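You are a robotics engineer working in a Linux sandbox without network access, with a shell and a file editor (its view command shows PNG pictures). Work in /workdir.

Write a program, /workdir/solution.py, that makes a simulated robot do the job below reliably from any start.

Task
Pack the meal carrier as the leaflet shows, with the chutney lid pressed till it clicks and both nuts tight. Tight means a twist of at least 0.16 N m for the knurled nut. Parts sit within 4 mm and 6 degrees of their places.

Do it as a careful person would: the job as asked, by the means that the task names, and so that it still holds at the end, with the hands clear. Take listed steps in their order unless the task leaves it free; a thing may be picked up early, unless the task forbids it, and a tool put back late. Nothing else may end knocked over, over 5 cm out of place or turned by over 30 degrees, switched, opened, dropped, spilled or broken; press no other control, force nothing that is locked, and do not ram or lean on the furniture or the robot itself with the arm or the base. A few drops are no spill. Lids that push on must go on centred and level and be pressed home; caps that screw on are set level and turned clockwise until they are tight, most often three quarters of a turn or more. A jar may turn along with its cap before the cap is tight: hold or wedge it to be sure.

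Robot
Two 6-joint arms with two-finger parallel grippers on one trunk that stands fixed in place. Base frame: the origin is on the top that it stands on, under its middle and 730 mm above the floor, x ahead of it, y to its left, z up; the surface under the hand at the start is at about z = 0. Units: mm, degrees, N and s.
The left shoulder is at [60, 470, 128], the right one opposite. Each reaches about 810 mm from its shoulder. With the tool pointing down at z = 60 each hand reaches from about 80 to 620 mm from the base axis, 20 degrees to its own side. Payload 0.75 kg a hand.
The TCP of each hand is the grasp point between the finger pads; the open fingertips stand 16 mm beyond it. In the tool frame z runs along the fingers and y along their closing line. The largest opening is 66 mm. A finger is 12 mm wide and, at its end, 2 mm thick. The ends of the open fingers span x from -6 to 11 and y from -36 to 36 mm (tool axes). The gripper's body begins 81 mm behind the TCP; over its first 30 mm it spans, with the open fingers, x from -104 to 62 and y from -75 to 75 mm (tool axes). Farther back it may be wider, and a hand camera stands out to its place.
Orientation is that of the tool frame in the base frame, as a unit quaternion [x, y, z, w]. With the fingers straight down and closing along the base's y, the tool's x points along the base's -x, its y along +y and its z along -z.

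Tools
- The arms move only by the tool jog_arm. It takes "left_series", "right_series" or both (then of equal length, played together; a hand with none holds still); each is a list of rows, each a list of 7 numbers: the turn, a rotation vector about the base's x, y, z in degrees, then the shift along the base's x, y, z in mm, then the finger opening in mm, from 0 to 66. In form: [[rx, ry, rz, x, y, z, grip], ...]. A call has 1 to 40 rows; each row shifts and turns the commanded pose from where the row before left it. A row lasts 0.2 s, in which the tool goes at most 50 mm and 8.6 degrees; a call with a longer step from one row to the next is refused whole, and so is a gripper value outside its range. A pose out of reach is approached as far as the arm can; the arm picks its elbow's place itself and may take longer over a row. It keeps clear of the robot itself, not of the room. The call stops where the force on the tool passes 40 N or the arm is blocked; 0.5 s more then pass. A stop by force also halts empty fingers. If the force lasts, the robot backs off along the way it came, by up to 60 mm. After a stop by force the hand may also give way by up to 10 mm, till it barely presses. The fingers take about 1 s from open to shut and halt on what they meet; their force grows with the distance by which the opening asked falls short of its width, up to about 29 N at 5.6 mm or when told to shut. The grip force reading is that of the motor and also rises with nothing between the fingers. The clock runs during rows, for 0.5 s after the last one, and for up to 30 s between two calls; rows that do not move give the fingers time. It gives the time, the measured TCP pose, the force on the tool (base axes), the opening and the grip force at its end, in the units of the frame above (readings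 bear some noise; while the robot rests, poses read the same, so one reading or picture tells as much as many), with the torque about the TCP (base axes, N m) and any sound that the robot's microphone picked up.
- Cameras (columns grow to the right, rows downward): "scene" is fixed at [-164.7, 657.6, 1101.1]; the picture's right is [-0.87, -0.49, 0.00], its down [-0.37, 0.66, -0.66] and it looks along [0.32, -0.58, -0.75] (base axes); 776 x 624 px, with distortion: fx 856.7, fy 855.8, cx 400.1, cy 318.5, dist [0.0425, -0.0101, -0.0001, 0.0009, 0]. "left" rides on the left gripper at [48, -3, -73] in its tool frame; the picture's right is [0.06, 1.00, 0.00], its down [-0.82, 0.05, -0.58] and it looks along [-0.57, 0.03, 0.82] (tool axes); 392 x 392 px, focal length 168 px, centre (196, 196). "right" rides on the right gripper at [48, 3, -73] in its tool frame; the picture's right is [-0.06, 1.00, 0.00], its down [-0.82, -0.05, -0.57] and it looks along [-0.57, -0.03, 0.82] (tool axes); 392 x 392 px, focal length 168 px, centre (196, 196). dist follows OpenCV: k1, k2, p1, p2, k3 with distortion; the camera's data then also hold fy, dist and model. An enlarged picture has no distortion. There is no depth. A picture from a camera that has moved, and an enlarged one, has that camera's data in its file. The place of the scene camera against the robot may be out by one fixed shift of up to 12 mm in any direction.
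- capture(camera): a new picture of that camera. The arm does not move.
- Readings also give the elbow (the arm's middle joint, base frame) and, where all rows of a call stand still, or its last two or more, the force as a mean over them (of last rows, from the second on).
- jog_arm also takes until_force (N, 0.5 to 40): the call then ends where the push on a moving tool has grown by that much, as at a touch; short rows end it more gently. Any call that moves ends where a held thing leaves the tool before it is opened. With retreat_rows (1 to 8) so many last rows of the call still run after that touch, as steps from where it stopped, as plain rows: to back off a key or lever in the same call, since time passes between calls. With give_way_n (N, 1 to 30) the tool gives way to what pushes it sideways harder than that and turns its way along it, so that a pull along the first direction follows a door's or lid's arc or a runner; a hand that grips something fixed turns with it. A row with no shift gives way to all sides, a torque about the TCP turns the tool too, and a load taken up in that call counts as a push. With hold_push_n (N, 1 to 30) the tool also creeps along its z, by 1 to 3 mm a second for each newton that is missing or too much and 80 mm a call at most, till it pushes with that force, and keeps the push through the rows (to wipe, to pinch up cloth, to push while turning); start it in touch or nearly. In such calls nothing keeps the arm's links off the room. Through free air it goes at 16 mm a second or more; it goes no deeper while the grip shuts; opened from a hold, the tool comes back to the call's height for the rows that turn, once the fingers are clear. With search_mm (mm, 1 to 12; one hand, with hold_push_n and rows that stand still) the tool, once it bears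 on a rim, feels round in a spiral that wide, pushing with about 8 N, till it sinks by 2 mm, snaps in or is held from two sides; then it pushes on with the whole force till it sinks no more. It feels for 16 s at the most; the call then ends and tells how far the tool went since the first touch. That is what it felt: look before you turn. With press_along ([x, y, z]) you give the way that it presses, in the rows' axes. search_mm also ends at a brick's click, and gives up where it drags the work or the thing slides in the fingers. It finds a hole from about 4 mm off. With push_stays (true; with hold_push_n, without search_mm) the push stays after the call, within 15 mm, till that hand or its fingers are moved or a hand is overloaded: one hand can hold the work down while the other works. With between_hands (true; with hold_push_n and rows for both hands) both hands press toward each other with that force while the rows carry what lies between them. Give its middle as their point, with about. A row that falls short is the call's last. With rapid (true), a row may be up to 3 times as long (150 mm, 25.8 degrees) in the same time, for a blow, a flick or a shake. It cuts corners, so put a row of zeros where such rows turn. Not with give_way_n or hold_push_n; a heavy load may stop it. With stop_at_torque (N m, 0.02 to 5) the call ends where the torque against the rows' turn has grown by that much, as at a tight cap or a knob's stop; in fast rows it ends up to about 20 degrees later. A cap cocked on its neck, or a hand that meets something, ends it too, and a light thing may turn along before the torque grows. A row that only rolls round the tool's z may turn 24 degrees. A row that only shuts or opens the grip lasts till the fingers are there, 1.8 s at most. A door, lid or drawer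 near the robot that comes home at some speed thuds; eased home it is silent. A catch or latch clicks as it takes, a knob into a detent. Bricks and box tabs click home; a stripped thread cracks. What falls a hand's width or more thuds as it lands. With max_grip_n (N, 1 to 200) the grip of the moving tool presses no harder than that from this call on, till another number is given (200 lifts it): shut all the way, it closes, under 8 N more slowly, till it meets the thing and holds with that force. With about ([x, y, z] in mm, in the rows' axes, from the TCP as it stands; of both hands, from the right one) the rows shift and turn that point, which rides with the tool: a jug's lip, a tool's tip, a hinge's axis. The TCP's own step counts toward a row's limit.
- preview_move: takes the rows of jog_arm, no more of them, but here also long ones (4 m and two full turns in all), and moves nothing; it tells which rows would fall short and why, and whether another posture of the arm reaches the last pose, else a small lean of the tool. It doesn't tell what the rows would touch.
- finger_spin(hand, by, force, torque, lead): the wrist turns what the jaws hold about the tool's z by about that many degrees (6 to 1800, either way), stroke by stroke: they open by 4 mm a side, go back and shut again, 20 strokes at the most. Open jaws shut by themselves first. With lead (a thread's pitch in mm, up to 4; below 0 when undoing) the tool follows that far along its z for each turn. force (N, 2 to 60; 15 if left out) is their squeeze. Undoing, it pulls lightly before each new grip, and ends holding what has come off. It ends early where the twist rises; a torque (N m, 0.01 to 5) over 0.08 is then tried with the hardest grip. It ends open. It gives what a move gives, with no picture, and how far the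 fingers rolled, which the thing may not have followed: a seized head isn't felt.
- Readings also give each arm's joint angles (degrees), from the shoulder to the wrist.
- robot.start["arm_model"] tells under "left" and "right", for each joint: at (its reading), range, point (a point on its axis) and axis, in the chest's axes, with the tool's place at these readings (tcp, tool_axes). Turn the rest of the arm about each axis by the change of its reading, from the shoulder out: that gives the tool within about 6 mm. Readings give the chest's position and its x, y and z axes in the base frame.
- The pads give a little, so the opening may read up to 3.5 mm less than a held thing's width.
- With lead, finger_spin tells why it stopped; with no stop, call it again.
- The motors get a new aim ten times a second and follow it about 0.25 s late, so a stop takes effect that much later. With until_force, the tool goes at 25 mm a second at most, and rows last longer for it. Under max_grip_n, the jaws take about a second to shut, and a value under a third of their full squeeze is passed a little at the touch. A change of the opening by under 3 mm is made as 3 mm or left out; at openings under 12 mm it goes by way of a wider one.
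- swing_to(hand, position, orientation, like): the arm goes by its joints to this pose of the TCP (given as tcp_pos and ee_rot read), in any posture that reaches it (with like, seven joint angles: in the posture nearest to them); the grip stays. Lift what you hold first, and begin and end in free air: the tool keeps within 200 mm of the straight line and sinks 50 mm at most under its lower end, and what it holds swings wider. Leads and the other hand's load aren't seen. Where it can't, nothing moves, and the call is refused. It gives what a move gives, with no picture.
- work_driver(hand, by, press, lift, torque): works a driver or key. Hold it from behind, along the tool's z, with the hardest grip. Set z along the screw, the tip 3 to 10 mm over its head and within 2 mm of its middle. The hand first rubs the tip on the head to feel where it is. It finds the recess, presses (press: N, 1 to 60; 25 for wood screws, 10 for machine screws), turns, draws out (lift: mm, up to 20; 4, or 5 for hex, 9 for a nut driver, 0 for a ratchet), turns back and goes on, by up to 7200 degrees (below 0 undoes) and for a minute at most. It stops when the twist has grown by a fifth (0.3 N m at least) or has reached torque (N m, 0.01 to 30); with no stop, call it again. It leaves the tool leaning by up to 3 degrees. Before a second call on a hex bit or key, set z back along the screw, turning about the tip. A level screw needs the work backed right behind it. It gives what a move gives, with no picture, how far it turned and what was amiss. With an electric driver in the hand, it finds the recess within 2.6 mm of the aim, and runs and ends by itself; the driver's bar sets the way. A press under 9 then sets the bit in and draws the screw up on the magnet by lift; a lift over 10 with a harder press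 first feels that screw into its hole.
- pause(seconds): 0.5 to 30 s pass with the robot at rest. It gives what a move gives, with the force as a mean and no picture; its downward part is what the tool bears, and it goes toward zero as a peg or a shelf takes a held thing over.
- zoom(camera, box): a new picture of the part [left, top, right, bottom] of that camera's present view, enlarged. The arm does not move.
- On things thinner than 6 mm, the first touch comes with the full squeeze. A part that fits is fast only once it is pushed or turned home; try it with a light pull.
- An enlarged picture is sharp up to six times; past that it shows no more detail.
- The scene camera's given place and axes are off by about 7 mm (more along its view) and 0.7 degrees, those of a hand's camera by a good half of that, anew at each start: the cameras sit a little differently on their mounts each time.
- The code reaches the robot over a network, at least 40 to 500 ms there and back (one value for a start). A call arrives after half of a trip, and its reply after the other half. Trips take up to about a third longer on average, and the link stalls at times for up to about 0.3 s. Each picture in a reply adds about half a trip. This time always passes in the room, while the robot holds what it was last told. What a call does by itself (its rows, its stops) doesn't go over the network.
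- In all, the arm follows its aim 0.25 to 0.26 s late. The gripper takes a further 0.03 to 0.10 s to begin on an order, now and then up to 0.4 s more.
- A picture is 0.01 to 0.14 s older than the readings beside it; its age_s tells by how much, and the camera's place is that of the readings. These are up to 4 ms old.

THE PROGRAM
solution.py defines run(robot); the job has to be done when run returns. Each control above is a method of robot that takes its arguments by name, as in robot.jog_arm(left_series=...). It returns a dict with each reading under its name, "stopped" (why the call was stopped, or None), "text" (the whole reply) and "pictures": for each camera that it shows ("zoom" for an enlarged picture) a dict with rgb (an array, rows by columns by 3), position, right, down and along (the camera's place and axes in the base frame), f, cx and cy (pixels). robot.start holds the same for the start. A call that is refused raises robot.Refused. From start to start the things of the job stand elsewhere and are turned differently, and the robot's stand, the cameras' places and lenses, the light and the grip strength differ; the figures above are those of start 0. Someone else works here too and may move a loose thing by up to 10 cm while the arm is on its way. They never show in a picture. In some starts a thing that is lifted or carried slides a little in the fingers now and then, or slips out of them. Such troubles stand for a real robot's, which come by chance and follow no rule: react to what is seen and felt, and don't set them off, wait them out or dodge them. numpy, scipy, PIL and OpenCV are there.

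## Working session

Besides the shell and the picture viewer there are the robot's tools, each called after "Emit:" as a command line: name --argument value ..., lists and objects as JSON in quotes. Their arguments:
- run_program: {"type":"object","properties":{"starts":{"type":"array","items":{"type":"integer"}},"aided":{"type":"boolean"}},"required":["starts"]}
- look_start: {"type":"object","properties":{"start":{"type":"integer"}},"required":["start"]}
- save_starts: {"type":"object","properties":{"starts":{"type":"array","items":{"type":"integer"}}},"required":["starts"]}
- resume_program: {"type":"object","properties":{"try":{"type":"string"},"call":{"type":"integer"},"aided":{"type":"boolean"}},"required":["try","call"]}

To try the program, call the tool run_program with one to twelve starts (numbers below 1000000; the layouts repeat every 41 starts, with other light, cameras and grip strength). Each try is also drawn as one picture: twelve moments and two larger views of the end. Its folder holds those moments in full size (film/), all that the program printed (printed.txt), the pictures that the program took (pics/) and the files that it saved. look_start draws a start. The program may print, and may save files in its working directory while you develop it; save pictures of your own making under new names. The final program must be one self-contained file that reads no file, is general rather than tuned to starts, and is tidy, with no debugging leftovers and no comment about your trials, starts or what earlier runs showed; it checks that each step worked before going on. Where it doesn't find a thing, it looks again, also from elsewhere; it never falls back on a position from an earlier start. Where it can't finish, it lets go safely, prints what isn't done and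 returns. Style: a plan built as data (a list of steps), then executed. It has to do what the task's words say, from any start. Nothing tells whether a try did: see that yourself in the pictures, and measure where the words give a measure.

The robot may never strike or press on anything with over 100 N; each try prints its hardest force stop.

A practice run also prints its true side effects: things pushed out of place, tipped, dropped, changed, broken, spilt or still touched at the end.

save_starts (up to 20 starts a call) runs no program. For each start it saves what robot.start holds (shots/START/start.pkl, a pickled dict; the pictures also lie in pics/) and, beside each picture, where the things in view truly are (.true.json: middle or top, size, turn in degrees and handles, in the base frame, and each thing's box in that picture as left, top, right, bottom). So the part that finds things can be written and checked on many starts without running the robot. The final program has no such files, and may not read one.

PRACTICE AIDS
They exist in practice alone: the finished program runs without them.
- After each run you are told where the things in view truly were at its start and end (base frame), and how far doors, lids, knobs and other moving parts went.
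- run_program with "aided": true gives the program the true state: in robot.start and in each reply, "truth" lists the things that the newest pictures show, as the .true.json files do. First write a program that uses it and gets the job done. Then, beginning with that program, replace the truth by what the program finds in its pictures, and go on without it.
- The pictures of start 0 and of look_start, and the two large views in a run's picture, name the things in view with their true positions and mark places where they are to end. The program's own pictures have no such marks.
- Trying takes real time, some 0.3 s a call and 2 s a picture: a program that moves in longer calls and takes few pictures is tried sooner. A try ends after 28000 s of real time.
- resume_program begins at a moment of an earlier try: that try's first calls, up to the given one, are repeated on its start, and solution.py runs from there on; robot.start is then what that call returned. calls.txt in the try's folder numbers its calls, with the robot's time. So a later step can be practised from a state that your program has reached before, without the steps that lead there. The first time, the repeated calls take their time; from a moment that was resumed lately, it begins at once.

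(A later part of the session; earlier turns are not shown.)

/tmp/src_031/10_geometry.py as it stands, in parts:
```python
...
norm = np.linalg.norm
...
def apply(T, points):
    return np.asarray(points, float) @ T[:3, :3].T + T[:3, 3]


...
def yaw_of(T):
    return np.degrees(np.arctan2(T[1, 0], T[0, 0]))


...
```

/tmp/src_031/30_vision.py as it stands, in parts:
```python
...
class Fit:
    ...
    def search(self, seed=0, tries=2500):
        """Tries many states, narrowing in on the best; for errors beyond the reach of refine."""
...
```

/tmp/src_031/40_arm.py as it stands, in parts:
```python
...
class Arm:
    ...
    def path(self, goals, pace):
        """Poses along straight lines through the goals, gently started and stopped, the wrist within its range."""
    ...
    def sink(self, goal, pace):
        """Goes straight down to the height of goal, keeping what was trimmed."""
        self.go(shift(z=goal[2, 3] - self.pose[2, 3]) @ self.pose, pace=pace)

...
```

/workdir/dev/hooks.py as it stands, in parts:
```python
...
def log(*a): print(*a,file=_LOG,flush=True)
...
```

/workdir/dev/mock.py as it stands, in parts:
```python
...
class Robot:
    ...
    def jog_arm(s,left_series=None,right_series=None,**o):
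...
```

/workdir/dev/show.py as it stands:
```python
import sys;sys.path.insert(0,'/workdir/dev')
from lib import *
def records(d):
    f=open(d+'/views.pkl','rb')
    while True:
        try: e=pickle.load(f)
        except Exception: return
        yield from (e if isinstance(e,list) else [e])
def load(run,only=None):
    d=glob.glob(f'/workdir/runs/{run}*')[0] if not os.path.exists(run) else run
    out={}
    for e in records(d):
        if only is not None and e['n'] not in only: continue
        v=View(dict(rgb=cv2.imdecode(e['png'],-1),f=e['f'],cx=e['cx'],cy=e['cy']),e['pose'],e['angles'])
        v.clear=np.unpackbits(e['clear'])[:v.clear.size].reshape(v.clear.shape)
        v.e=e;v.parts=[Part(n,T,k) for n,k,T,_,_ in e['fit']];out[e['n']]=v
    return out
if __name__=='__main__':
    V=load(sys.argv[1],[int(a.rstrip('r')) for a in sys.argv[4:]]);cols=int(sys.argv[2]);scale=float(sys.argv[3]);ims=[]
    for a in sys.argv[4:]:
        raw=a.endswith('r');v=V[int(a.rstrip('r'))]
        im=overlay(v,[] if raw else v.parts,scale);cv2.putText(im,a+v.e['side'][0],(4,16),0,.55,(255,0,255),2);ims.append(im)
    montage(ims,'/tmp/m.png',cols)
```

```bash
cd /workdir && cat src/30_vision.py
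```

```text
# ---------------------------------------------------------------- fitting the parts' edges to pictures

SHADE = 0.227  # the power of the light in which edges in the shade count about as much as bright ones


class View:
    """A picture and the place of its camera (x right, y down, z along its view)."""

    def __init__(self, picture, place, angles=None):
        self.rgb, self.pose, self.angles = picture["rgb"], place, angles
        self.focal, self.centre = picture["f"], np.array([picture["cx"], picture["cy"]])
        self.size = np.array(self.rgb.shape[1::-1])
        self.light = (self.rgb.astype(np.float32) + 4) ** 2.2  # in this scale, blur leaves an edge in its place
        self.image = 16 * self.light ** SHADE
        self.clear = np.ones(self.rgb.shape[:2], np.uint8)
        self.maps = {}
        self.gx, self.gy = self.slopes(0.8)
        self.grain = max(1.0, float(np.percentile(np.sqrt((self.gx ** 2 + self.gy ** 2).sum(2)), 30)))

    def slopes(self, blur):
        smooth = cv2.GaussianBlur(self.image, (0, 0), blur)
        return [cv2.Sobel(smooth, -1, *order, ksize=1) / 2 for order in ((1, 0), (0, 1))]

    @property
    def eye(self):
        return self.pose[:3, 3]

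    def project(self, points):
        local = apply(inv(self.pose), points)
        return local[..., :2] / np.maximum(local[..., 2:], 1.0) * self.focal + self.centre, local[..., 2]

    def shows(self, pixels, border=3):
        inside = ((pixels > border) & (pixels < self.size - border)).all(-1)
        at = np.clip(pixels, 0, self.size - 1).astype(int)
        return inside & (self.clear[at[..., 1], at[..., 0]] > 0)

    def edge_map(self, blur):
        """Sharp edges (not soft shadows), thinned, as (cos, sin) of twice their direction, spread by blur pixels."""
        if 0 not in self.maps:
            xx, yy, xy = (self.gx ** 2).sum(2), (self.gy ** 2).sum(2), (self.gx * self.gy).sum(2)
            slope, double = np.hypot(xx - yy, 2 * xy) ** 0.5, np.arctan2(2 * xy, xx - yy)
            v, u = np.indices(slope.shape, np.float32)
            du, dv = np.cos(double / 2), np.sin(double / 2)
            crest = np.all([slope >= cv2.remap(slope, u + s * du, v + s * dv, cv2.INTER_LINEAR) for s in (1, -1)], 0)
            power = np.maximum(slope - norm(np.dstack(self.slopes(3.5)), axis=2), 0) ** 2
            weight = crest * self.clear * power / (power + (2.5 * self.grain) ** 2)
            self.maps[0] = np.dstack([weight * np.cos(double), weight * np.sin(double)]).astype(np.float32)
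        if blur not in self.maps:
            spread = cv2.GaussianBlur(self.maps[0], (0, 0), blur) * np.float32(2.5 * blur)
            self.maps[blur] = spread / np.maximum(1, norm(spread, axis=2, keepdims=True))
        return self.maps[blur]

    def edge_score(self, pixels, normals, blur):
        """How well each row of pixels lies on edges that have these normals, summed over the row."""
        double = np.c_[normals[:, 0] ** 2 - normals[:, 1] ** 2, 2 * normals[:, 0] * normals[:, 1]]
        found = cv2.remap(self.edge_map(blur), np.float32(pixels - 0.5), None, cv2.INTER_LINEAR)
        return found.reshape(len(pixels), -1) @ double.astype(np.float32).ravel()

    def nearest_edges(self, pixels, normals, reach):
        """For each pixel, the offset along its normal to the likeliest edge, and that edge's weight."""
        steps = np.arange(-2 * reach - 2.5, 2 * reach + 2.6, 0.5)
        line = pixels[:, None] + steps[None, :, None] * normals[:, None] - 0.5
        tangents = normals[:, None, ::-1] * [-1, 1]
        profile = np.mean([cv2.remap(self.light, (line + k * tangents).astype(np.float32), None, cv2.INTER_LINEAR,
                                     borderMode=cv2.BORDER_REPLICATE) for k in (-1.2, 0, 1.2)], axis=0)
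        scale = 32 * SHADE * profile.mean(1, keepdims=True) ** (SHADE - 1)
        slope = norm(scale * gaussian_filter1d(profile, 1.1, axis=1, order=1), axis=2)
        before, here, after = slope[:, 2:-4], slope[:, 3:-3], slope[:, 4:-2]
        strength = here ** 2 / (here ** 2 + (3 * self.grain) ** 2) * ((here >= before) & (here > after))
        best = (strength * np.sqrt(here) * np.exp(-0.5 * (steps[3:-3] / reach) ** 2)).argmax(1)
        pick = np.arange(len(best)), best
        bend = np.minimum(before[pick] - 2 * here[pick] + after[pick], -1e-6)
        return steps[3:-3][best] + np.clip(0.25 * (before[pick] - after[pick]) / bend, -0.3, 0.3), strength[pick]


class Freedom:
    """A way in which some parts or views may be off together: turns about origin and shifts, with their spread."""

    def __init__(self, bodies, origin, degrees=0.0, mm=0.0):
        spread = np.r_[np.radians(np.broadcast_to(degrees, 3)), np.broadcast_to(mm, 3)]
        self.bodies, self.origin = list(bodies), np.array(origin, float)
        self.basis = np.diag(spread)[:, spread > 0]

    def times(self, factor):
        wider = copy.copy(self)
        wider.basis = factor * self.basis
        return wider


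def sliding(bodies, degrees, mm):
    """The freedom of things that stand on the table."""
    return Freedom(bodies, bodies[0].pose[:3, 3], (0, 0, degrees), (mm, mm, 0))


class Fit:
    """Moves parts and views within their freedoms until the parts' edges lie on those in the pictures."""

    def __init__(self, views, parts, freedoms, screens=()):
        self.views, self.parts, self.freedoms, self.screens = views, parts, freedoms, [*parts, *screens]
        ends = np.cumsum([f.basis.shape[1] for f in freedoms])
        self.slices = [slice(end - f.basis.shape[1], end) for f, end in zip(freedoms, ends)]
        self.first = {body: body.pose for f in freedoms for body in f.bodies}
        self.sighted, self.sights = dict(self.first), {}
        self.state = np.zeros(ends[-1])
        self.information = np.eye(ends[-1])
        self.support, self.count = {}, {}

    def place(self, state):
        self.state = state
        for body, first in self.first.items():
            body.pose = first
        for freedom, part in zip(self.freedoms, self.slices):
            motion = twist(freedom.basis @ state[part], freedom.origin)
            for body in freedom.bodies:
                body.pose = motion @ body.pose

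    def visible(self, spacing):
        """Per view and part: the edge points and tangents that it shows, in the part's frame."""
        if any(norm(difference(body.pose, old) * [100, 100, 100, 1, 1, 1]) > 3 for body, old in self.sighted.items()):
            self.sighted, self.sights = {body: body.pose for body in self.first}, {}
        if spacing not in self.sights:
            self.sights[spacing] = []
            for view in self.views:
                found = [part.edges(view.eye, spacing * norm(part.pose[:3, 3] + 15 * Z - view.eye) / view.focal)
                         for part in self.parts]
                points, tangents = (np.vstack(each) for each in zip(*found))
                owner = np.repeat(np.arange(len(found)), [len(each[0]) for each in found])
                pixels, depth = view.project(points)
                length = norm(view.project(points + 0.01 * tangents)[0] - pixels, axis=1) * depth / (0.01 * view.focal)
                thinned = np.diff(np.cumsum(np.clip(1.6 * length, 0, 1)) // 1, prepend=0) > 0
                keep = view.shows(pixels) & (depth > 15) & (length > 0.2) & thinned
                for screen in self.screens:
                    keep[keep] = ~screen.hides(points[keep], view.eye)
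                for index, part in enumerate(self.parts):
                    own = keep & (owner == index)
                    if own.sum() >= 4:
                        local = apply(inv(part.pose), points[own]), tangents[own] @ part.pose[:3, :3]
                        self.sights[spacing].append((view, part, *local))
        return self.sights[spacing]

    def samples(self, spacing=3.0):
        """Per view and part: its visible edge pixels, their normals, and how the state moves them."""
        for view, part, points, tangents in self.visible(spacing):
            points = apply(part.pose, points)
            pixels, depth = view.project(points)
            rays = (pixels - view.centre) / view.focal
            by_point = (view.pose[:3, :2].T - rays[:, :, None] * view.pose[:3, 2]) * (view.focal / depth)[:, None, None]
            ahead = np.einsum("nij,nj->ni", by_point, tangents @ part.pose[:3, :3].T)
            by_state = np.zeros((len(points), 2, len(self.state)))
            for freedom, columns in zip(self.freedoms, self.slices):
                sign = (part in freedom.bodies) - (view in freedom.bodies)
                if sign:
                    by_twist = np.concatenate([np.cross((points - freedom.origin)[:, None], by_point), by_point], 2)
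                    by_state[:, :, columns] = sign * by_twist @ freedom.basis
            yield view, part, pixels, ahead[:, ::-1] * [-1, 1] / norm(ahead, axis=1)[:, None], by_state

    def solve(self, rounds=3):
        """The best of several searches, and of the first guess, each one refined."""
        def merit():
            return self.quality() - 0.003 * self.state @ self.state, self.state

        found = [self.refine() and merit()]
        for seed in range(rounds):
            self.place(max(found, key=lambda entry: entry[0])[1] if seed % 2 else 0 * self.state)
            found.append(self.search(seed).refine() and merit())
        self.place(max(found, key=lambda entry: entry[0])[1])
        return self.refine((1.0, 0.8))

    def search(self, seed=0, tries=2500):
        """Tries many states, narrowing in on the best; for errors beyond the reach of refine."""
        rng = np.random.default_rng(seed)
        samples = [sample for sample in self.samples(5.0) if sample[4].any()]
        if not samples:
            return self
        moves = np.vstack([s[4].reshape(-1, len(self.state)) for s in samples])
        gains, axes = np.linalg.eigh(moves.T @ moves / len(moves) * 2)
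        gains = np.sqrt(np.maximum(gains, 1e-9))
        blurs = [b for b in (12, 8, 5, 3, 2, 1.3, 1) if b < max(gains.max() / 3, 2.1)]
        states = rng.normal(size=(tries, len(gains))) * 1.2 * np.minimum(1, gains / blurs[0]) @ axes.T
        states[0] = 0
        for blur in blurs:
            score = -1.0 * ((states + self.state) ** 2).sum(1)
            for view, _, pixels, normals, by_state in samples:
                shifts = np.float32(states) @ np.float32(by_state).reshape(-1, len(gains)).T
                score += view.edge_score(np.float32(pixels) + shifts.reshape(tries, -1, 2), normals, blur)
            ranked = states[np.argsort(-score)[:tries // 3]]
            spots, free, best = ranked @ axes * gains, np.ones(len(ranked), bool), []
            while len(best) < 40 and free.any():
                best.append(ranked[free.argmax()])
                free &= norm(spots - spots[free.argmax()], axis=1) > 1.2 * blur
            parents = np.r_[np.arange(len(best)), (len(best) * rng.random(tries - len(best)) ** 2).astype(int)]
            jitter = rng.normal(size=states.shape) * np.minimum(0.5, 0.7 * blur / gains) @ axes.T
            jitter[:len(best)] = 0
            states = np.array(best)[parents] + jitter
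        self.place(self.state + best[0])
        return self

    def refine(self, reaches=(2.0, 1.5, 1.0, 1.0, 0.8)):
        for reach in reaches:
            self.information, pull = np.eye(len(self.state)), -self.state
            self.support, self.count = {}, {}
            for view, part, pixels, normals, by_state in self.samples():
                miss, weight = view.nearest_edges(pixels, normals, reach)
                self.support[view, part] = float(np.mean((abs(miss) < 1) * weight))
                self.count[view, part] = len(miss)
                weight = weight / (1 + (miss / (0.7 * reach)) ** 2) ** 2 / reach ** 2
                slope = np.einsum("ni,nik->nk", normals, by_state)
                self.information = self.information + slope.T @ (weight[:, None] * slope)
                pull = pull + slope.T @ (weight * miss)
            self.place(self.state + np.linalg.solve(self.information, pull))
        return self

    def quality(self, part=None, view=None):
        """The share of the visible edges that were found in the pictures."""
        keys = [key for key in self.count if view in (None, key[0]) and part in (None, key[1])]
        return sum(self.support[key] * self.count[key] for key in keys) / (sum(self.count[key] for key in keys) + 3)


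def fitted(views, parts, freedoms, screens=()):
    """A solved fit; where it is poor, one with three times the freedom if that is clearly better."""
    fit = Fit(views, parts, freedoms, screens).solve()
    if fit.quality() < 0.65:
        wide = Fit(views, parts, [freedom.times(3) for freedom in freedoms], screens).solve()
        if wide.quality() > fit.quality() + 0.08:
            return wide
        fit.place(fit.state)
    return fit


def measure(across, own, stack, part, pads, leeway):
    """Fits two hands' views to the carrier's stack, and the part to both; pads is where the own hand holds it."""
    held = pads is not None
    watcher = Freedom([across], 100 * Z, (0.3, 0.3, 1), (3, 3, 2))
    worker = Freedom([own, part] if held else [own], 100 * Z, (0.3, 0.3, 1), (3, 3, 2))
    loose = Freedom([part], pads if held else part.pose[:3, 3], leeway, leeway)
    views, parts = [across, own], [*stack, part]
    fitted([across], stack, [watcher], [part])
    if held:
        Fit([own], [part], [loose.times(0.6)], stack).solve()
    for _ in range(2):
        fitted(views if held else [own], parts if held else stack, [worker], [] if held else [part])
        fitted(views, [part], [loose], stack)
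        find_ears(views, part, stack)
        play = [sliding([each], 0.3, 0.4) for each in stack[1:]]
        fit = Fit(views, parts, [watcher, worker, loose, *play]).refine()
        if fit.quality(part, across) > 0.6:
            break
    for each in stack[1:]:
        if 0.15 < fit.quality(each) < 0.5:
            Fit(views, [each], [sliding([each], 0.7, 1.2)], [other for other in parts if other is not each]).solve(1)
    return fit


def camera_pose(picture):
    axes = np.c_[picture["right"], picture["down"], picture["along"]]
    return pose(Rotation.from_matrix(axes).as_matrix(), picture["position"])


class Fingers:
    """The straight outlines of a hand's two fingers, as its own camera sees them (tool frame)."""

    TIP = ((8.4, -0.35, 16), (-1.2, -0.35, 16))
    INNER = ((-1.2, -0.35, 16), (-17.8, 4.2, -30))
    OUTER = ((8.4, 1.2, 16), (18.1, 20.0, -30))

    def __init__(self, opening, place=np.eye(4)):
        self.opening, self.pose = opening, place

    def spread(self, points, side):
        return (np.array(points, float) + [0, self.opening / 2, 0]) * [1, side, 1]

    def edges(self, eye=None, step=None):
        lines = [(self.spread(line, side), count) for side in (1, -1)
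                 for line, count in ((self.TIP, 8), (self.INNER, 25), (self.OUTER, 25))]
        points = np.vstack([a + np.linspace(0.1, 0.9, n)[:, None] * (b - a) for (a, b), n in lines])
        tangents = np.vstack([np.tile((b - a) / norm(b - a), (n, 1)) for (a, b), n in lines])
        return apply(self.pose, points), tangents @ self.pose[:3, :3].T

    def hides(self, points, eye):
        return np.zeros(len(points), bool)

    def mask(self, view):
        """Marks the pixels that the fingers cover in the hand's own picture."""
        blade = [*self.TIP, (8.4, 1.2, 16), (-27, 6, -75), (-27, 28, -75), (18.1, 20, -30), (22, 28, -48)]
        knuckle = [(15, 2, -25), (18, 20, -30), (29, 3, -44), (29, 27, -44), (25, 3, -60), (25, 27, -60), (-25, 6, -75)]
        for side in (1, -1):
            for corners in (blade, knuckle):
                pixels = view.project(apply(self.pose, self.spread(corners, side)))[0]
                hull = cv2.convexHull(np.clip(pixels, -20000, 20000).astype(np.int32))
                cv2.fillConvexPoly(view.clear, hull, 0)
        view.clear = cv2.erode(view.clear, np.ones((7, 7), np.uint8))


def find_mount(pictures, nominal, opening):
    """Where a hand's camera truly sits on the tool, from its dark fingers against the mean of several backgrounds."""
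    mean = np.mean([np.float32(picture["rgb"]) ** 2.2 for picture in pictures], axis=0) ** (1 / 2.2)
    view, fingers = View({**pictures[0], "rgb": mean}, nominal), Fingers(opening)
    points, tangents = fingers.edges()
    pixels = view.project(points)[0]
    normals = (view.project(points + 0.01 * tangents)[0] - pixels)[:, ::-1] * [-1, 1]
    normals /= norm(normals, axis=1)[:, None]
    for side, rows in zip((1, -1), np.split(np.arange(len(points)), 2)):
        inside = view.project(fingers.spread([(2, 6, -5)], side))[0]
        normals[rows] *= np.sign(((pixels[rows] - inside) * normals[rows]).sum(1))[:, None]
    light = np.log(cv2.GaussianBlur(mean.max(2), (0, 0), 1) + 8)
    best = np.zeros(3)
    for step, reach in ((1.5, 12), (0.4, 5)):
        offsets = best + step * (np.indices([2 * reach + 1] * 3).reshape(3, -1).T - reach)
        tried = view.project(points - offsets[:, None])[0]
        outer, inner = (cv2.remap(light, (tried + k * normals).astype(np.float32), None, cv2.INTER_LINEAR,
                                  borderMode=cv2.BORDER_REPLICATE) for k in (2 + step, -2 - step))
        best = offsets[np.clip(outer - inner, -1, 1).sum(1).argmax()]
    view.pose = shift(*best) @ nominal
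    Fit([view], [fingers], [Freedom([view], view.eye, 0.25, 5)]).refine()
    return view.pose
```

View /tmp/m.png

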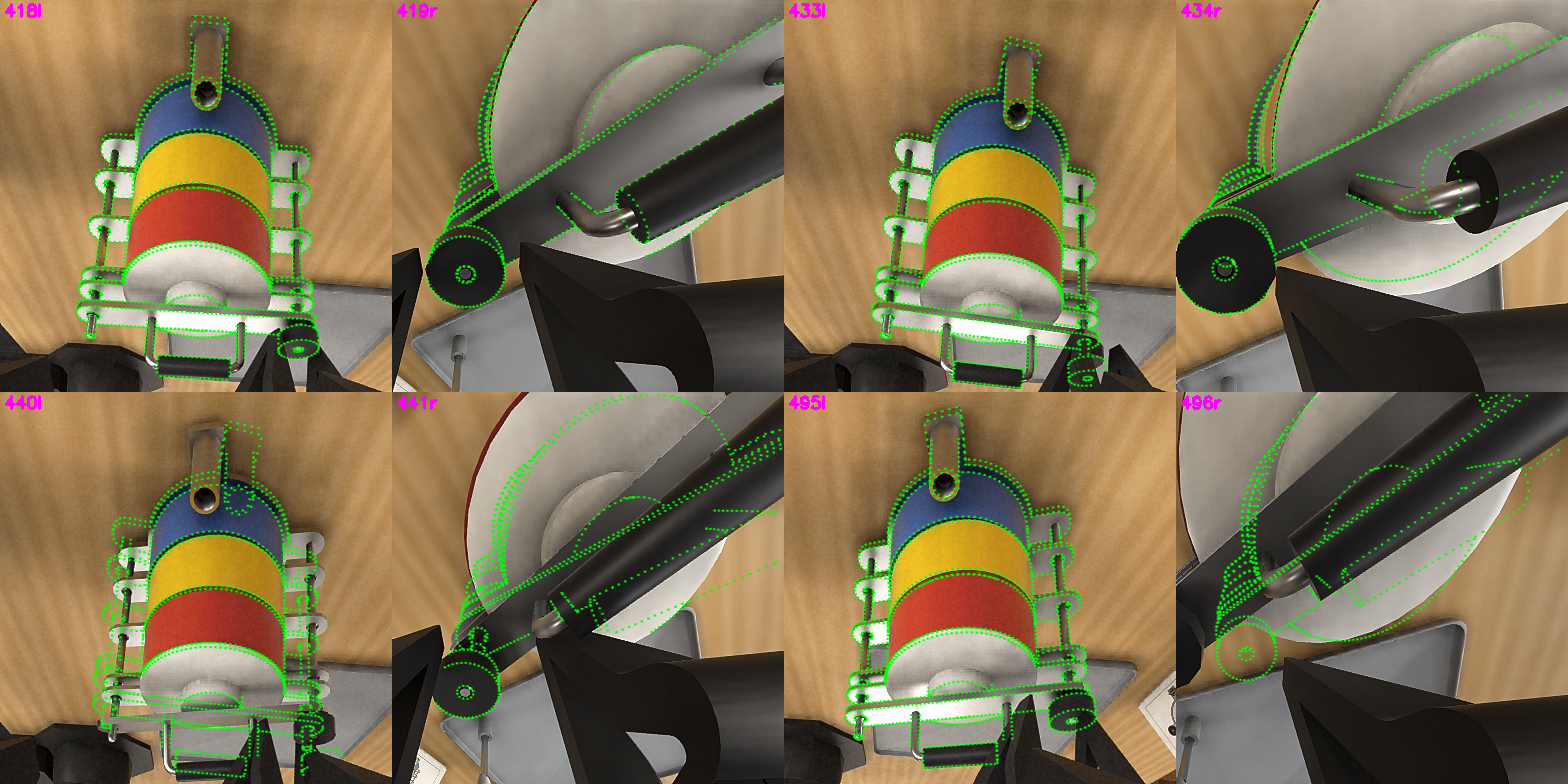

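```bash
cd /workdir && sed -n '424,434p' runs/031_start104/calls.txt | cut -c1-600; ls runs/031_start104 runs/031_start104/film; python - <<'E'
import sys;sys.path.insert(0,'dev')
from show import *
V=load('031_start104',[419,434,441,452])
for n,v in V.items():
    print(n,np.degrees(v.angles).round(1),v.e['tool'][:3,3].round(1),np.degrees(v.e['tool'][:2,2]).round(1),round(yaw_of(v.e['tool'])))
    for t in v.e['truth']:
        if 'frame' in t['name'] or 'nut' in t['name']: print('   ',t['name'],t['centre'],t['yaw'],t.get('tilt'))
E
```

```text
424 817.5 s jog_arm
425 818.8 s jog_arm
426 820.2 s jog_arm
427 826.1 s jog_arm
428 828.4 s jog_arm
429 836.5 s jog_arm
430 838.8 s jog_arm
431 841.2 s jog_arm
432 842.5 s jog_arm
433 842.8 s zoom
434 843.2 s zoom
runs/031_start104:
calls.txt
film
film.png
log.txt
pics
printed.txt
solution.py
states.pkl
views.pkl

runs/031_start104/film:
00_0s.png
01_40s.png
02_105s.png
03_157s.png
04_200s.png
05_254s.png
06_319s.png
07_395s.png
08_492s.png
09_679s.png
10_841s.png
11_992s.png
419 [61.4 28.7 58.5 -1.7 93.3 -0.7] [298.1 -36.3 177.6] [ 0.2 -0.7] -119
    meal carrier frame [229.0, -28.0, 84.0] -179.0 0
    knurled nut [301.0, -41.0, 161.0] 109.0 0
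    knurled nut [348.0, -223.0, 12.0] -91.0 0
434 [59.7 29.3 59.  -2.8 93.1 -3.3] [313.9 -45.7 169.9] [ 0.7 -2. ] -118
    meal carrier frame [238.0, -37.0, 84.0] 172.0 0
    knurled nut [308.0, -60.0, 161.0] -69.0 0
    knurled nut [348.0, -223.0, 12.0] -91.0 0
441 [60.2 24.9 65.2 -0.6 90.3 -1.4] [296.8 -52.9 175.3] [-0.7 -0. ] -120
    meal carrier frame [243.0, -45.0, 85.0] -170.0 1
    knurled nut [316.0, -47.0, 162.0] -130.0 1
    knurled nut [348.0, -223.0, 12.0] -91.0 0
452 [58.8 28.8 59.9  0.1 92.  -5. ] [312.3 -44.4 169.6] [-1.4  0.1] -117
    meal carrier frame [245.0, -44.0, 84.0] -169.0 0
    knurled nut [318.0, -43.0, 160.0] -132.0 0
    knurled nut [348.0, -223.0, 12.0] -91.0 0
```

```bash
cd /workdir && cat > solution.py <<'E'
import numpy as np
from scipy.spatial.transform import Rotation as R
def run(robot):
    def show(tag,r):
        ex=[l for l in r['text'].split('\n') if l and not l.startswith(('left_','right_','chest','clock'))]
        print(tag,r['clock'],r['right_tcp_pos'],r['right_force'],r['right_ft_torque'],r['right_joint angles'],r['right_gripper_width'],ex)
    r=robot.start;show('start',r);print(r['left_tcp_pos'],r['left_joint angles'])
    ax=R.from_quat(r['right_ee_rot']).apply([0,0,1]);print(ax)
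    rows=lambda deg,n,g:[[0,0,0,0,0,0,g]]+[[*map(float,ax*deg/n),0,0,0,g]]*n
    print(robot.preview_move(right_series=rows(120,20,0))['text'][:600])
    r=robot.jog_arm(right_series=rows(0,1,0),max_grip_n=12);show('shut',r)
    for k in range(4):
        r=robot.jog_arm(right_series=rows(30,5,0),max_grip_n=12,stop_at_torque=0.08);show('fwd',r)
    r=robot.jog_arm(right_series=rows(0,1,36),max_grip_n=200);show('open',r)
    for k in range(3):
        r=robot.jog_arm(right_series=rows(-40,2,36),max_grip_n=200);show('back',r)
    r=robot.jog_arm(right_series=rows(120,20,0),max_grip_n=12,stop_at_torque=0.08);show('fwd all',r)
E
grep -n "stop_at_torque': 0.08" runs/0{27,28,29,31}*/log.txt | awk '{print}' | sed -E 's/\{[^}]*\}//' | cut -c1-150 | head -60
```

```text
runs/027_start59/log.txt:733: #421 t=805 jog r 22  [297.5, -43.6, 172.0] F [1.0, 3.0, 0.9] w 27.4 9.4   [-0.14, 0.09, 0.02]
runs/027_start59/log.txt:735: #423 t=812 jog r 21  [299.1, -44.6, 172.2] F [0.3, 2.4, 3.0] w 26.6 9.6 STOP stopped in row 15 (right hand): the torque 
runs/027_start59/log.txt:916: #542 t=1033 jog r 22  [154.3, -45.3, 173.0] F [0.7, 4.0, 0.2] w 27.4 10.2   [-0.09, 0.02, 0.07]
runs/027_start59/log.txt:918: #544 t=1037 jog r 21  [154.8, -45.2, 173.2] F [0.1, 1.3, -0.4] w 27.4 9.2 STOP stopped in row 4 (right hand): the torque
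runs/027_start60/log.txt:760: #432 t=774 jog r 22  [301.4, -49.0, 171.8] F [-0.3, -1.7, -0.3] w 26.8 9.5   [0.02, -0.02, 0.06]
runs/027_start60/log.txt:762: #434 t=781 jog r 21  [301.8, -49.1, 173.0] F [-1.3, -1.6, 0.3] w 26.8 8.8 STOP stopped in row 12 (right hand): the torqu
runs/027_start60/log.txt:933: #545 t=980 jog r 22  [156.2, -43.7, 175.9] F [0.3, -1.7, 0.0] w 27.4 10.0   [0.13, -0.07, 0.14]
runs/027_start60/log.txt:935: #547 t=985 jog r 21  [156.5, -44.2, 177.0] F [-0.2, 0.1, 2.5] w 27.2 9.0 STOP stopped in row 4 (right hand): the torque 
runs/027_start82/log.txt:713: #405 t=777 jog r 21  [298.3, -40.3, 173.5] F [0.6, 0.0, 0.0] w 27.0 11.2   [-0.12, 0.19, 0.04]
runs/027_start82/log.txt:715: #407 t=786 jog r 21  [298.8, -40.9, 173.1] F [-2.4, -5.4, -0.6] w 27.0 11.0   [0.11, -0.01, 0.05]
runs/027_start82/log.txt:717: #409 t=791 jog r 21  [298.1, -40.8, 173.5] F [-2.2, -2.9, 0.8] w 27.0 10.7 STOP stopped in row 5 (right hand): the torqu
runs/027_start82/log.txt:910: #537 t=1019 jog r 22  [154.0, -40.9, 170.4] F [0.7, -1.5, -0.6] w 27.4 11.1   [0.08, -0.09, 0.06]
runs/027_start82/log.txt:912: #539 t=1027 jog r 21  [154.3, -41.0, 170.4] F [0.2, -2.2, -0.3] w 27.4 11.3   [0.14, -0.12, 0.06]
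runs/027_start82/log.txt:914: #541 t=1032 jog r 21  [153.8, -40.7, 171.0] F [0.7, 2.0, 2.4] w 27.4 11.4 STOP stopped in row 4 (right hand): the torque
runs/027_start83/log.txt:725: #409 t=754 jog r 22  [297.5, -49.4, 173.7] F [0.7, 0.0, -1.1] w 26.7 9.6   [0.09, -0.05, 0.06]
runs/027_start83/log.txt:727: #411 t=763 jog r 21  [297.7, -49.8, 174.0] F [-0.5, -3.8, -1.2] w 26.7 9.8   [0.15, -0.04, 0.08]
runs/027_start83/log.txt:729: #413 t=767 jog r 21  [298.2, -50.0, 174.5] F [-1.5, -3.3, 0.6] w 26.7 9.1 STOP stopped in row 4 (right hand): the torque
runs/027_start83/log.txt:913: #535 t=982 jog r 22  [155.6, -47.3, 173.3] F [0.0, 2.2, 0.4] w 26.7 10.0   [-0.08, -0.04, 0.13]
runs/027_start83/log.txt:915: #537 t=986 jog r 21  [155.4, -47.6, 174.3] F [-0.1, 2.2, 1.1] w 26.7 8.6 STOP stopped in row 4 (right hand): the torque 
runs/027_start84/log.txt:755: #435 t=836 jog r 22  [302.0, -44.0, 175.0] F [-1.0, -1.6, 0.4] w 26.9 10.9   [-0.14, 0.05, 0.01]
runs/027_start84/log.txt:757: #437 t=845 jog r 21  [303.6, -46.5, 175.1] F [-2.1, -5.7, 0.7] w 26.9 11.0   [0.02, 0.02, 0.04]
runs/027_start84/log.txt:759: #439 t=850 jog r 21  [303.4, -43.8, 174.7] F [-1.5, -1.5, -0.4] w 27.3 12.0 STOP stopped in row 4 (right hand): the torq
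runs/027_start84/log.txt:936: #555 t=1061 jog r 22  [157.1, -46.9, 176.3] F [1.3, 0.3, -0.2] w 26.9 10.9   [-0.01, 0.05, 0.06]
runs/027_start84/log.txt:938: #557 t=1070 jog r 21  [158.1, -47.9, 176.2] F [0.5, -2.8, 0.8] w 26.9 11.9   [0.1, 0.01, 0.06]
runs/027_start84/log.txt:940: #559 t=1074 jog r 21  [158.1, -47.6, 176.4] F [-0.1, 2.1, 0.5] w 27.3 11.1 STOP stopped in row 4 (right hand): the torqu
runs/027_start85/log.txt:753: #433 t=764 jog r 22  [312.2, -47.6, 171.3] F [-0.3, -0.9, -0.1] w 26.7 9.8   [-0.01, 0.05, 0.04]
runs/027_start85/log.txt:755: #435 t=772 jog r 21  [312.0, -47.6, 172.3] F [2.1, 2.0, -0.1] w 26.7 10.9   [-0.13, 0.14, 0.03]
runs/027_start85/log.txt:757: #437 t=777 jog r 21  [312.2, -48.1, 172.6] F [-0.3, 0.8, 2.8] w 26.7 10.2 STOP stopped in row 5 (right hand): the torque
runs/027_start85/log.txt:930: #552 t=974 jog r 22  [167.4, -41.2, 169.5] F [0.8, 1.5, -0.4] w 27.0 9.6   [-0.04, -0.08, 0.04]
runs/027_start85/log.txt:932: #554 t=983 jog r 21  [167.0, -41.7, 169.1] F [0.8, 1.0, -0.1] w 26.7 11.2   [0.12, -0.09, 0.08]
runs/027_start85/log.txt:934: #556 t=987 jog r 21  [168.3, -41.0, 169.4] F [-0.4, 2.2, 0.0] w 26.7 10.4 STOP stopped in row 4 (right hand): the torque
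runs/027_start86/log.txt:739: #416 t=725 jog r 22  [301.6, -49.1, 172.5] F [-1.0, -5.1, -0.6] w 26.7 10.0   [0.09, 0.03, 0.05]
runs/027_start86/log.txt:741: #418 t=733 jog r 21  [301.2, -48.3, 172.6] F [-0.5, -1.4, -0.5] w 26.7 11.5 STOP stopped in row 21 (right hand): the tor
runs/027_start86/log.txt:924: #539 t=930 jog r 22  [155.3, -49.9, 172.3] F [1.3, 2.7, 1.0] w 27.0 10.4   [-0.1, 0.13, 0.11]
runs/027_start86/log.txt:926: #541 t=934 jog r 21  [155.3, -51.2, 172.3] F [-0.6, -1.9, 0.3] w 26.7 10.9 STOP stopped in row 4 (right hand): the torqu
runs/027_start87/log.txt:717: #401 t=857 jog r 22  [302.9, -56.7, 174.2] F [-0.8, -1.3, 0.3] w 26.6 10.5 STOP stopped in row 22 (right hand): the torq
runs/027_start87/log.txt:906: #528 t=1110 jog r 22  [159.0, -51.3, 174.8] F [0.4, 2.1, 0.9] w 27.0 10.5   [0.02, 0.11, 0.13]
runs/027_start87/log.txt:908: #530 t=1114 jog r 21  [158.7, -51.3, 175.2] F [0.4, -1.1, 0.4] w 27.4 10.8 STOP stopped in row 4 (right hand): the torqu
runs/027_start88/log.txt:739: #427 t=769 jog r 22  [283.9, -39.2, 173.4] F [-1.0, -2.9, 0.0] w 26.6 9.9   [0.13, 0.12, 0.06]
runs/027_start88/log.txt:741: #429 t=774 jog r 21  [284.6, -39.1, 173.3] F [1.4, 2.7, 1.8] w 26.9 12.7 STOP stopped in row 4 (right hand): the torque 
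runs/027_start88/log.txt:928: #551 t=982 jog r 22  [138.0, -39.6, 175.1] F [-0.3, -1.1, -0.1] w 26.9 12.9 STOP stopped in row 22 (right hand): the tor
runs/027_start89/log.txt:706: #402 t=754 jog r 22  [308.3, -42.0, 169.6] F [0.1, -0.3, 1.4] w 26.7 9.7   [0.0, 0.05, 0.03]
runs/027_start89/log.txt:708: #404 t=763 jog r 21  [307.9, -43.5, 168.5] F [-1.4, -3.5, 0.1] w 26.7 9.9 STOP stopped in row 21 (right hand): the torqu
runs/027_start89/log.txt:888: #522 t=977 jog r 21  [162.1, -41.0, 169.4] F [-0.5, 1.4, 4.6] w 26.7 8.9 STOP stopped in row 21 (right hand): the torque
runs/029_start24/log.txt:693: #393 t=766 jog r 21  [296.7, -30.9, 171.4] F [2.6, 3.3, 2.0] w 26.5 9.1   [-0.13, 0.16, 0.03]
runs/029_start24/log.txt:695: #395 t=775 jog r 21  [296.5, -31.4, 171.3] F [1.6, 2.0, 3.6] w 26.5 9.9 STOP stopped in row 21 (right hand): the torque 
runs/029_start24/log.txt:906: #536 t=1030 jog r 22  [148.7, -35.3, 170.0] F [0.5, 0.8, 0.0] w 27.0 9.7 STOP stopped in row 22 (right hand): the torque
runs/029_start61/log.txt:744: #424 t=792 jog r 22  [299.2, -47.2, 173.7] F [-2.1, -5.0, -0.2] w 26.6 9.9   [0.02, -0.05, 0.04]
runs/029_start61/log.txt:746: #426 t=801 jog r 21  [299.6, -47.9, 173.3] F [2.0, 1.5, 2.5] w 26.8 10.1   [-0.15, 0.09, 0.08]
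runs/029_start61/log.txt:748: #428 t=805 jog r 21  [299.1, -47.2, 173.6] F [-0.7, -2.2, -0.2] w 26.8 10.7 STOP stopped in row 4 (right hand): the torq
runs/029_start61/log.txt:933: #551 t=1025 jog r 22  [154.3, -45.0, 172.0] F [0.4, 1.3, 5.6] w 26.8 12.7   [-0.22, 0.08, 0.04]
runs/029_start61/log.txt:935: #553 t=1034 jog r 21  [153.9, -44.5, 172.8] F [0.3, -0.8, -0.2] w 26.4 12.5   [0.21, 0.0, 0.0]
runs/029_start61/log.txt:937: #555 t=1038 jog r 21  [153.9, -44.7, 173.3] F [0.0, -1.6, -0.3] w 26.6 10.0 STOP stopped in row 4 (right hand): the torq
runs/029_start62/log.txt:718: #410 t=827 jog r 21  [307.1, -46.3, 168.5] F [1.3, -0.3, -0.6] w 26.6 9.7   [-0.07, 0.04, 0.0]
runs/029_start62/log.txt:720: #412 t=836 jog r 21  [307.4, -47.0, 168.5] F [-1.5, -1.6, -0.7] w 26.6 9.8 STOP stopped in row 21 (right hand): the torq
runs/029_start62/log.txt:910: #539 t=1082 jog r 22  [162.6, -42.2, 169.1] F [-0.4, -1.2, -4.6] w 27.2 9.7   [0.09, -0.06, 0.13]
runs/029_start62/log.txt:912: #541 t=1087 jog r 21  [162.8, -41.7, 169.7] F [-0.3, 0.0, 0.1] w 26.6 9.5 STOP stopped in row 4 (right hand): the torque
runs/029_start63/log.txt:712: #400 t=770 jog r 22  [304.3, -42.6, 172.9] F [-0.5, -0.2, 0.1] w 26.6 12.0   [0.1, 0.04, 0.06]
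runs/029_start63/log.txt:714: #402 t=780 jog r 21  [305.5, -44.5, 172.7] F [-2.0, -1.8, -0.3] w 26.6 11.3 STOP stopped in row 21 (right hand): the tor
runs/029_start63/log.txt:888: #515 t=991 jog r 21  [159.8, -43.5, 173.0] F [0.8, 1.5, -0.2] w 27.4 12.1   [0.07, 0.07, 0.07]grep: runs/028*/log.txt: No such file or directory
```

Emit:
resume_program --try "031_start104" --call 428 --aided true

```text
start 104: the program ran to its end; ended at 848 s after 11 calls; force stops 0; side effects: mc nut0 is still touched; picture: runs/032_start104/film.png
truly, at the start (base frame, mm): meal carrier frame middle [357.0, -62.0, 84.0], turned -98.0 degrees; rice meal tin middle [241.0, 246.0, 25.0], turned -92.0 degrees; lentil meal tin middle [241.0, -356.0, 25.0], turned -91.0 degrees; date meal tin middle [391.0, 239.0, 25.0], turned -92.0 degrees; chutney pot middle [305.0, 108.0, 17.0], turned -92.0 degrees; meal carrier lid middle [375.0, -359.0, 12.0], turned -91.0 degrees; carrying handle middle [470.0, -346.0, 28.0], turned -91.0 degrees; carrier spoon middle [410.0, 98.0, 67.0], turned -92.0 degrees; chutney lid middle [205.0, 112.0, 12.0], turned -92.0 degrees; knurled nut middle [248.0, -222.0, 12.0], turned -91.0 degrees; knurled nut middle [348.0, -223.0, 12.0], turned -91.0 degrees; meal tin tray middle [314.0, 207.0, 17.0], turned -92.0 degrees; carrier parts tray middle [336.0, -323.0, 6.0], turned -91.0 degrees; meal carrier leaflet middle [624.0, -56.0, 133.0], turned -87.0 degrees
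truly, at the end (base frame, mm): meal carrier frame middle [238.0, -37.0, 84.0], turned 172.0 degrees; rice meal tin middle [235.0, -49.0, 26.0], turned -8.0 degrees; lentil meal tin middle [236.0, -50.0, 68.0], turned 172.0 degrees; date meal tin middle [236.0, -51.0, 110.0], turned -8.0 degrees; chutney pot middle [235.0, -52.0, 106.0], turned -72.0 degrees; meal carrier lid middle [236.0, -50.0, 139.0], turned -8.0 degrees; carrying handle middle [236.0, -52.0, 171.0], turned 172.0 degrees; carrier spoon middle [410.0, 98.0, 67.0], turned -92.0 degrees; knurled nut middle [307.0, -60.0, 161.0], turned -61.0 degrees; knurled nut middle [348.0, -223.0, 12.0], turned -91.0 degrees; meal tin tray middle [314.0, 207.0, 17.0], turned -92.0 degrees; meal carrier leaflet middle [624.0, -56.0, 133.0], turned -87.0 degrees; carrier parts tray middle [336.0, -323.0, 6.0], turned -91.0 degrees
start 828.4 [303.7, -41.4, 169.4] [-0.4, -2.3, 1.1] [0.08, 0.0, -0.02] [61.3, 29.2, 0.0, 59.3, -2.2, 93.0, -0.1] 37.0 ["right joints allow a turn about the tool's z of: [170.0, -170.0]"]
[230.5, 117.3, 281.3] [50.9, -14.6, 0.0, 105.4, 31.6, 59.5, -46.6]
[ 0.02171113 -0.04061004 -0.99893916]
every row is in reach
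shut 830.4 [307.7, -43.9, 168.9] [3.8, 2.5, 1.6] [-0.05, 0.11, 0.02] [60.8, 29.2, 0.0, 59.4, -2.4, 92.9, -0.8] 26.7 ["right joints allow a turn about the tool's z of: [170.0, -170.0]"]
fwd 832.8 [310.0, -46.4, 168.8] [1.1, -3.2, -0.2] [0.21, 0.05, 0.08] [60.6, 29.3, 0.0, 59.3, -2.7, 93.4, 28.4] 26.7 ["right joints allow a turn about the tool's z of: [140.0, -200.0]"]
fwd 834.8 [311.1, -48.4, 169.6] [-0.6, -5.7, -0.5] [-0.01, 0.06, 0.06] [60.5, 29.5, 0.0, 58.8, -3.2, 94.3, 58.6] 26.7 ["right joints allow a turn about the tool's z of: [110.0, -230.0]"]
fwd 836.7 [311.8, -48.9, 169.3] [-1.6, -9.3, -0.8] [0.03, -0.06, 0.06] [60.5, 30.0, 0.0, 58.0, -3.5, 95.1, 88.8] 26.7 ["right joints allow a turn about the tool's z of: [80.0, -260.0]"]
fwd 838.7 [310.9, -48.1, 169.3] [-2.2, -9.4, -3.0] [-0.01, -0.08, 0.02] [60.6, 30.4, 0.0, 57.4, -3.4, 95.8, 118.7] 26.7 ["right joints allow a turn about the tool's z of: [50.0, -290.0]"]
open 840.0 [301.8, -41.9, 170.6] [-2.0, -5.1, -1.9] [-0.08, 0.01, 0.01] [61.7, 30.4, 0.0, 57.1, -3.0, 95.7, 118.9] 36.6 ["right joints allow a turn about the tool's z of: [50.0, -290.0]"]
back 841.3 [302.9, -39.9, 167.2] [2.5, 4.5, 1.1] [-0.06, 0.09, -0.02] [61.8, 30.4, 0.0, 57.7, -3.0, 94.6, 79.7] 36.6 ["right joints allow a turn about the tool's z of: [90.0, -250.0]"]
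back 842.7 [302.2, -40.2, 163.8] [2.8, 4.3, 1.4] [-0.14, 0.08, -0.05] [61.8, 30.4, 0.0, 58.4, -2.8, 94.0, 39.8] 36.8 ["right joints allow a turn about the tool's z of: [130.0, -210.0]"]
back 844.0 [305.7, -38.3, 163.5] [6.3, 10.6, 1.6] [0.07, -0.04, -0.2] [61.3, 30.4, 0.0, 58.5, -2.4, 93.0, 0.7] 38.9 ["right joints allow a turn about the tool's z of: [170.0, -170.0]"]
fwd all 847.4 [316.0, -46.0, 163.7] [-1.3, -1.4, 0.3] [0.09, -0.16, 0.0] [60.0, 30.2, 0.0, 58.7, -2.8, 93.1, 0.0] 22.8 ["right joints allow a turn about the tool's z of: [170.0, -170.0]", 'stopped in row 2 (right hand): the torque grew by the amount asked; the commanded pose is now the measured one']
```

```bash
cd /workdir && cat > /tmp/st.py <<'E'
import re,glob,numpy as np
np.set_printoptions(precision=1,suppress=True,linewidth=200)
miss=[];sink=[];drift=[];low=[]
for f in sorted(glob.glob('runs/02[5679]_*/log.txt')+glob.glob('runs/031_*/log.txt')):
    step=-1;L=open(f).read().split('\n');last=None;nz=None
    for i,l in enumerate(L):
        if l.startswith('=== STEP'): step=int(l.split()[2]);ref=None
        if step not in(12,14): continue
        m=re.match(r' #(\d+) t=\d+ jog r (\d+) (\{.*?\})? ?\[([^\]]*)\]',l)
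        if m:
            p=np.array(eval(m[4]))
            if m[3] and ref is not None:
                sink.append((ref[2]-p[2],f,m[1]));drift.append((np.hypot(*(p-ref)[:2]),f,m[1]));low.append((nz+3.5-mz-(ref[2]-p[2])-152,f,m[1]))
            else: last=p
        if l.startswith('watch'): nz=float(re.search(r'\[([^\]]*)\]',l)[1].split()[2])
        if l.startswith('reach') and 'within 0.8' in l:
            mz=float(re.search(r'\[([^\]]*)\]',l)[1].split()[3]);miss.append(mz);ref=last
print(len(miss),np.percentile(miss,[0,1,5,25,50,75,95,99,100]))
for n,a in(('sink',sink),('drift',drift),('clear',low)):
    a=[x for x in a if '031_start104' not in x[1]]
    print(n,len(a),np.percentile([x[0] for x in a],[0,.3,1,5,25,50,75,95,99,99.7,100]))
print([(round(a,1),b[5:17],c) for a,b,c in sorted(low)[:40] if '031_start104' not in b])
print([(round(a,1),b[5:17],c) for a,b,c in sorted(drift)[::-1] if '031_start104' not in b][:14])
E
python /tmp/st.py
cat > /tmp/st2.py <<'E'
import re,glob,numpy as np
np.set_printoptions(precision=2,suppress=True,linewidth=200)
rows=[];Q=[]
for f in sorted(glob.glob('runs/02[5679]_*/log.txt')+glob.glob('runs/031_*/log.txt')):
    if '031_start104' in f: continue
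    own=None
    for l in open(f):
        if l.startswith('=== STEP'): step=int(l.split()[2])
        if l.startswith('watch'):
            e=re.findall(r'([lr]):(\w+)=([\d.]+)/(\d+)',l);own='r' if e[0][0]=='l' else 'l';n=l[:20]
            o=[(float(q),int(c)) for s,_,q,c in e if s==own];Q.append((sum(q*c for q,c in o)/(3+sum(c for q,c in o)),sum(c for q,c in o),f[5:17],step))
        if l.startswith('      l rot'):
            v=[np.array(x.split(),float) for x in re.findall(r'\[([^\]]*)\]',l)]
            d={'l':np.r_[v[0][2]*72*np.pi/180,v[1][:2]],'r':np.r_[v[2][2]*72*np.pi/180,v[3][:2]]}
            rows.append((d['l' if own=='r' else 'r'],d[own],f[5:17],step))
A=np.array([r[0] for r in rows]);B=np.array([r[1] for r in rows]);N=lambda x:np.linalg.norm(x,axis=1)
print(len(A),'across',np.percentile(N(A),[50,90,99,99.9,100]),'own',np.percentile(N(B),[50,90,99,99.9,100]),'diff',np.percentile(N(A-B),[50,90,99,99.9,100]))
for lo,hi in((0,1),(1,2),(2,3),(3,4),(4,6),(6,10),(10,99)):
    k=(N(A)>=lo)&(N(A)<hi)
    if k.any(): print(lo,hi,k.sum(),'own',N(B[k]).mean().round(1),N(B[k]).max().round(1),'diff',N((A-B)[k]).mean().round(1),N((A-B)[k]).max().round(1))
print(np.percentile([q[0] for q in Q],[0,.1,1,5,50]),[(round(q[0],2),)+q[1:] for q in sorted(Q)[:14]])
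E
python /tmp/st2.py
```

```text
529 [-3.9 -2.2 -1.7 -0.7  0.2  1.2  2.1  3.6  4.3]
sink 3596 [-5.8 -2.9 -1.9 -1.1 -0.1  0.2  0.6  1.4  2.1  2.4  3.4]
drift 3596 [0.  0.  0.1 0.2 0.4 0.7 1.1 1.8 2.6 3.3 5.2]
clear 3596 [ 0.3  1.   2.3  3.8  6.2  7.8  8.9 10.2 11.2 12.4 14.5]
[(np.float64(0.3), '026_start55/', '403'), (np.float64(0.3), '029_start63/', '411'), (np.float64(0.5), '026_start41/', '421'), (np.float64(0.5), '029_start24/', '388'), (np.float64(0.6), '026_start55/', '419'), (np.float64(0.6), '029_start24/', '387'), (np.float64(0.6), '029_start62/', '439'), (np.float64(0.6), '029_start63/', '424'), (np.float64(0.8), '027_start59/', '448'), (np.float64(1.0), '029_start24/', '419'), (np.float64(1.0), '026_start41/', '434'), (np.float64(1.0), '027_start59/', '432'), (np.float64(1.1), '029_start24/', '403'), (np.float64(1.2), '027_start60/', '419'), (np.float64(1.4), '029_start62/', '420'), (np.float64(1.5), '026_start58/', '426'), (np.float64(1.5), '029_start67/', '398'), (np.float64(1.5), '029_start67/', '411'), (np.float64(1.6), '026_start58/', '410'), (np.float64(1.8), '026_start46/', '413'), (np.float64(1.8), '026_start46/', '429'), (np.float64(1.8), '031_start106', '453'), (np.float64(1.8), '031_start106', '469'), (np.float64(1.9), '031_start64/', '459'), (np.float64(2.0), '027_start60/', '418'), (np.float64(2.0), '031_start64/', '457'), (np.float64(2.0), '031_start64/', '458'), (np.float64(2.2), '025_start42/', '574'), (np.float64(2.2), '026_start52/', '425'), (np.float64(2.2), '026_start57/', '431'), (np.float64(2.2), '027_start60/', '432'), (np.float64(2.2), '029_start66/', '413'), (np.float64(2.3), '026_start52/', '409'), (np.float64(2.3), '026_start57/', '441')]
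[(np.float64(5.2), '025_start48/', '422'), (np.float64(4.6), '029_start63/', '366'), (np.float64(4.4), '026_start46/', '404'), (np.float64(4.4), '026_start46/', '405'), (np.float64(4.3), '031_start64/', '442'), (np.float64(4.3), '027_start89/', '405'), (np.float64(4.0), '029_start63/', '362'), (np.float64(3.9), '025_start47/', '456'), (np.float64(3.5), '027_start89/', '523'), (np.float64(3.4), '031_start103', '402'), (np.float64(3.3), '029_start69/', '522'), (np.float64(3.3), '027_start84/', '437'), (np.float64(3.3), '029_start62/', '368'), (np.float64(3.2), '026_start57/', '396')]
3765 across [0.14 0.52 1.58 2.44 6.21] own [0.55 1.41 2.51 3.29 5.33] diff [0.51 1.4  2.44 3.61 6.04]
0 1 3618 own 0.7 5.3 diff 0.7 5.5
1 2 140 own 1.4 3.1 diff 0.9 3.7
2 3 3 own 2.3 3.1 diff 2.3 3.4
3 4 2 own 3.2 3.2 diff 1.0 1.3
4 6 1 own 4.6 4.6 diff 2.4 2.4
6 10 1 own 0.8 0.8 diff 6.0 6.0
[0.31 0.36 0.62 0.69 0.83] [(0.31, 366, '029_start64/', 5), (0.31, 386, '029_start64/', 5), (0.33, 309, '029_start64/', 5), (0.34, 499, '025_start43/', 5), (0.36, 364, '029_start64/', 5), (0.38, 324, '025_start43/', 3), (0.39, 430, '029_start64/', 5), (0.4, 442, '029_start64/', 5), (0.46, 269, '026_start46/', 3), (0.47, 264, '026_start46/', 3), (0.47, 340, '031_start43/', 3), (0.47, 298, '025_start45/', 3), (0.48, 726, '027_start59/', 6), (0.49, 293, '027_start86/', 3)]
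```

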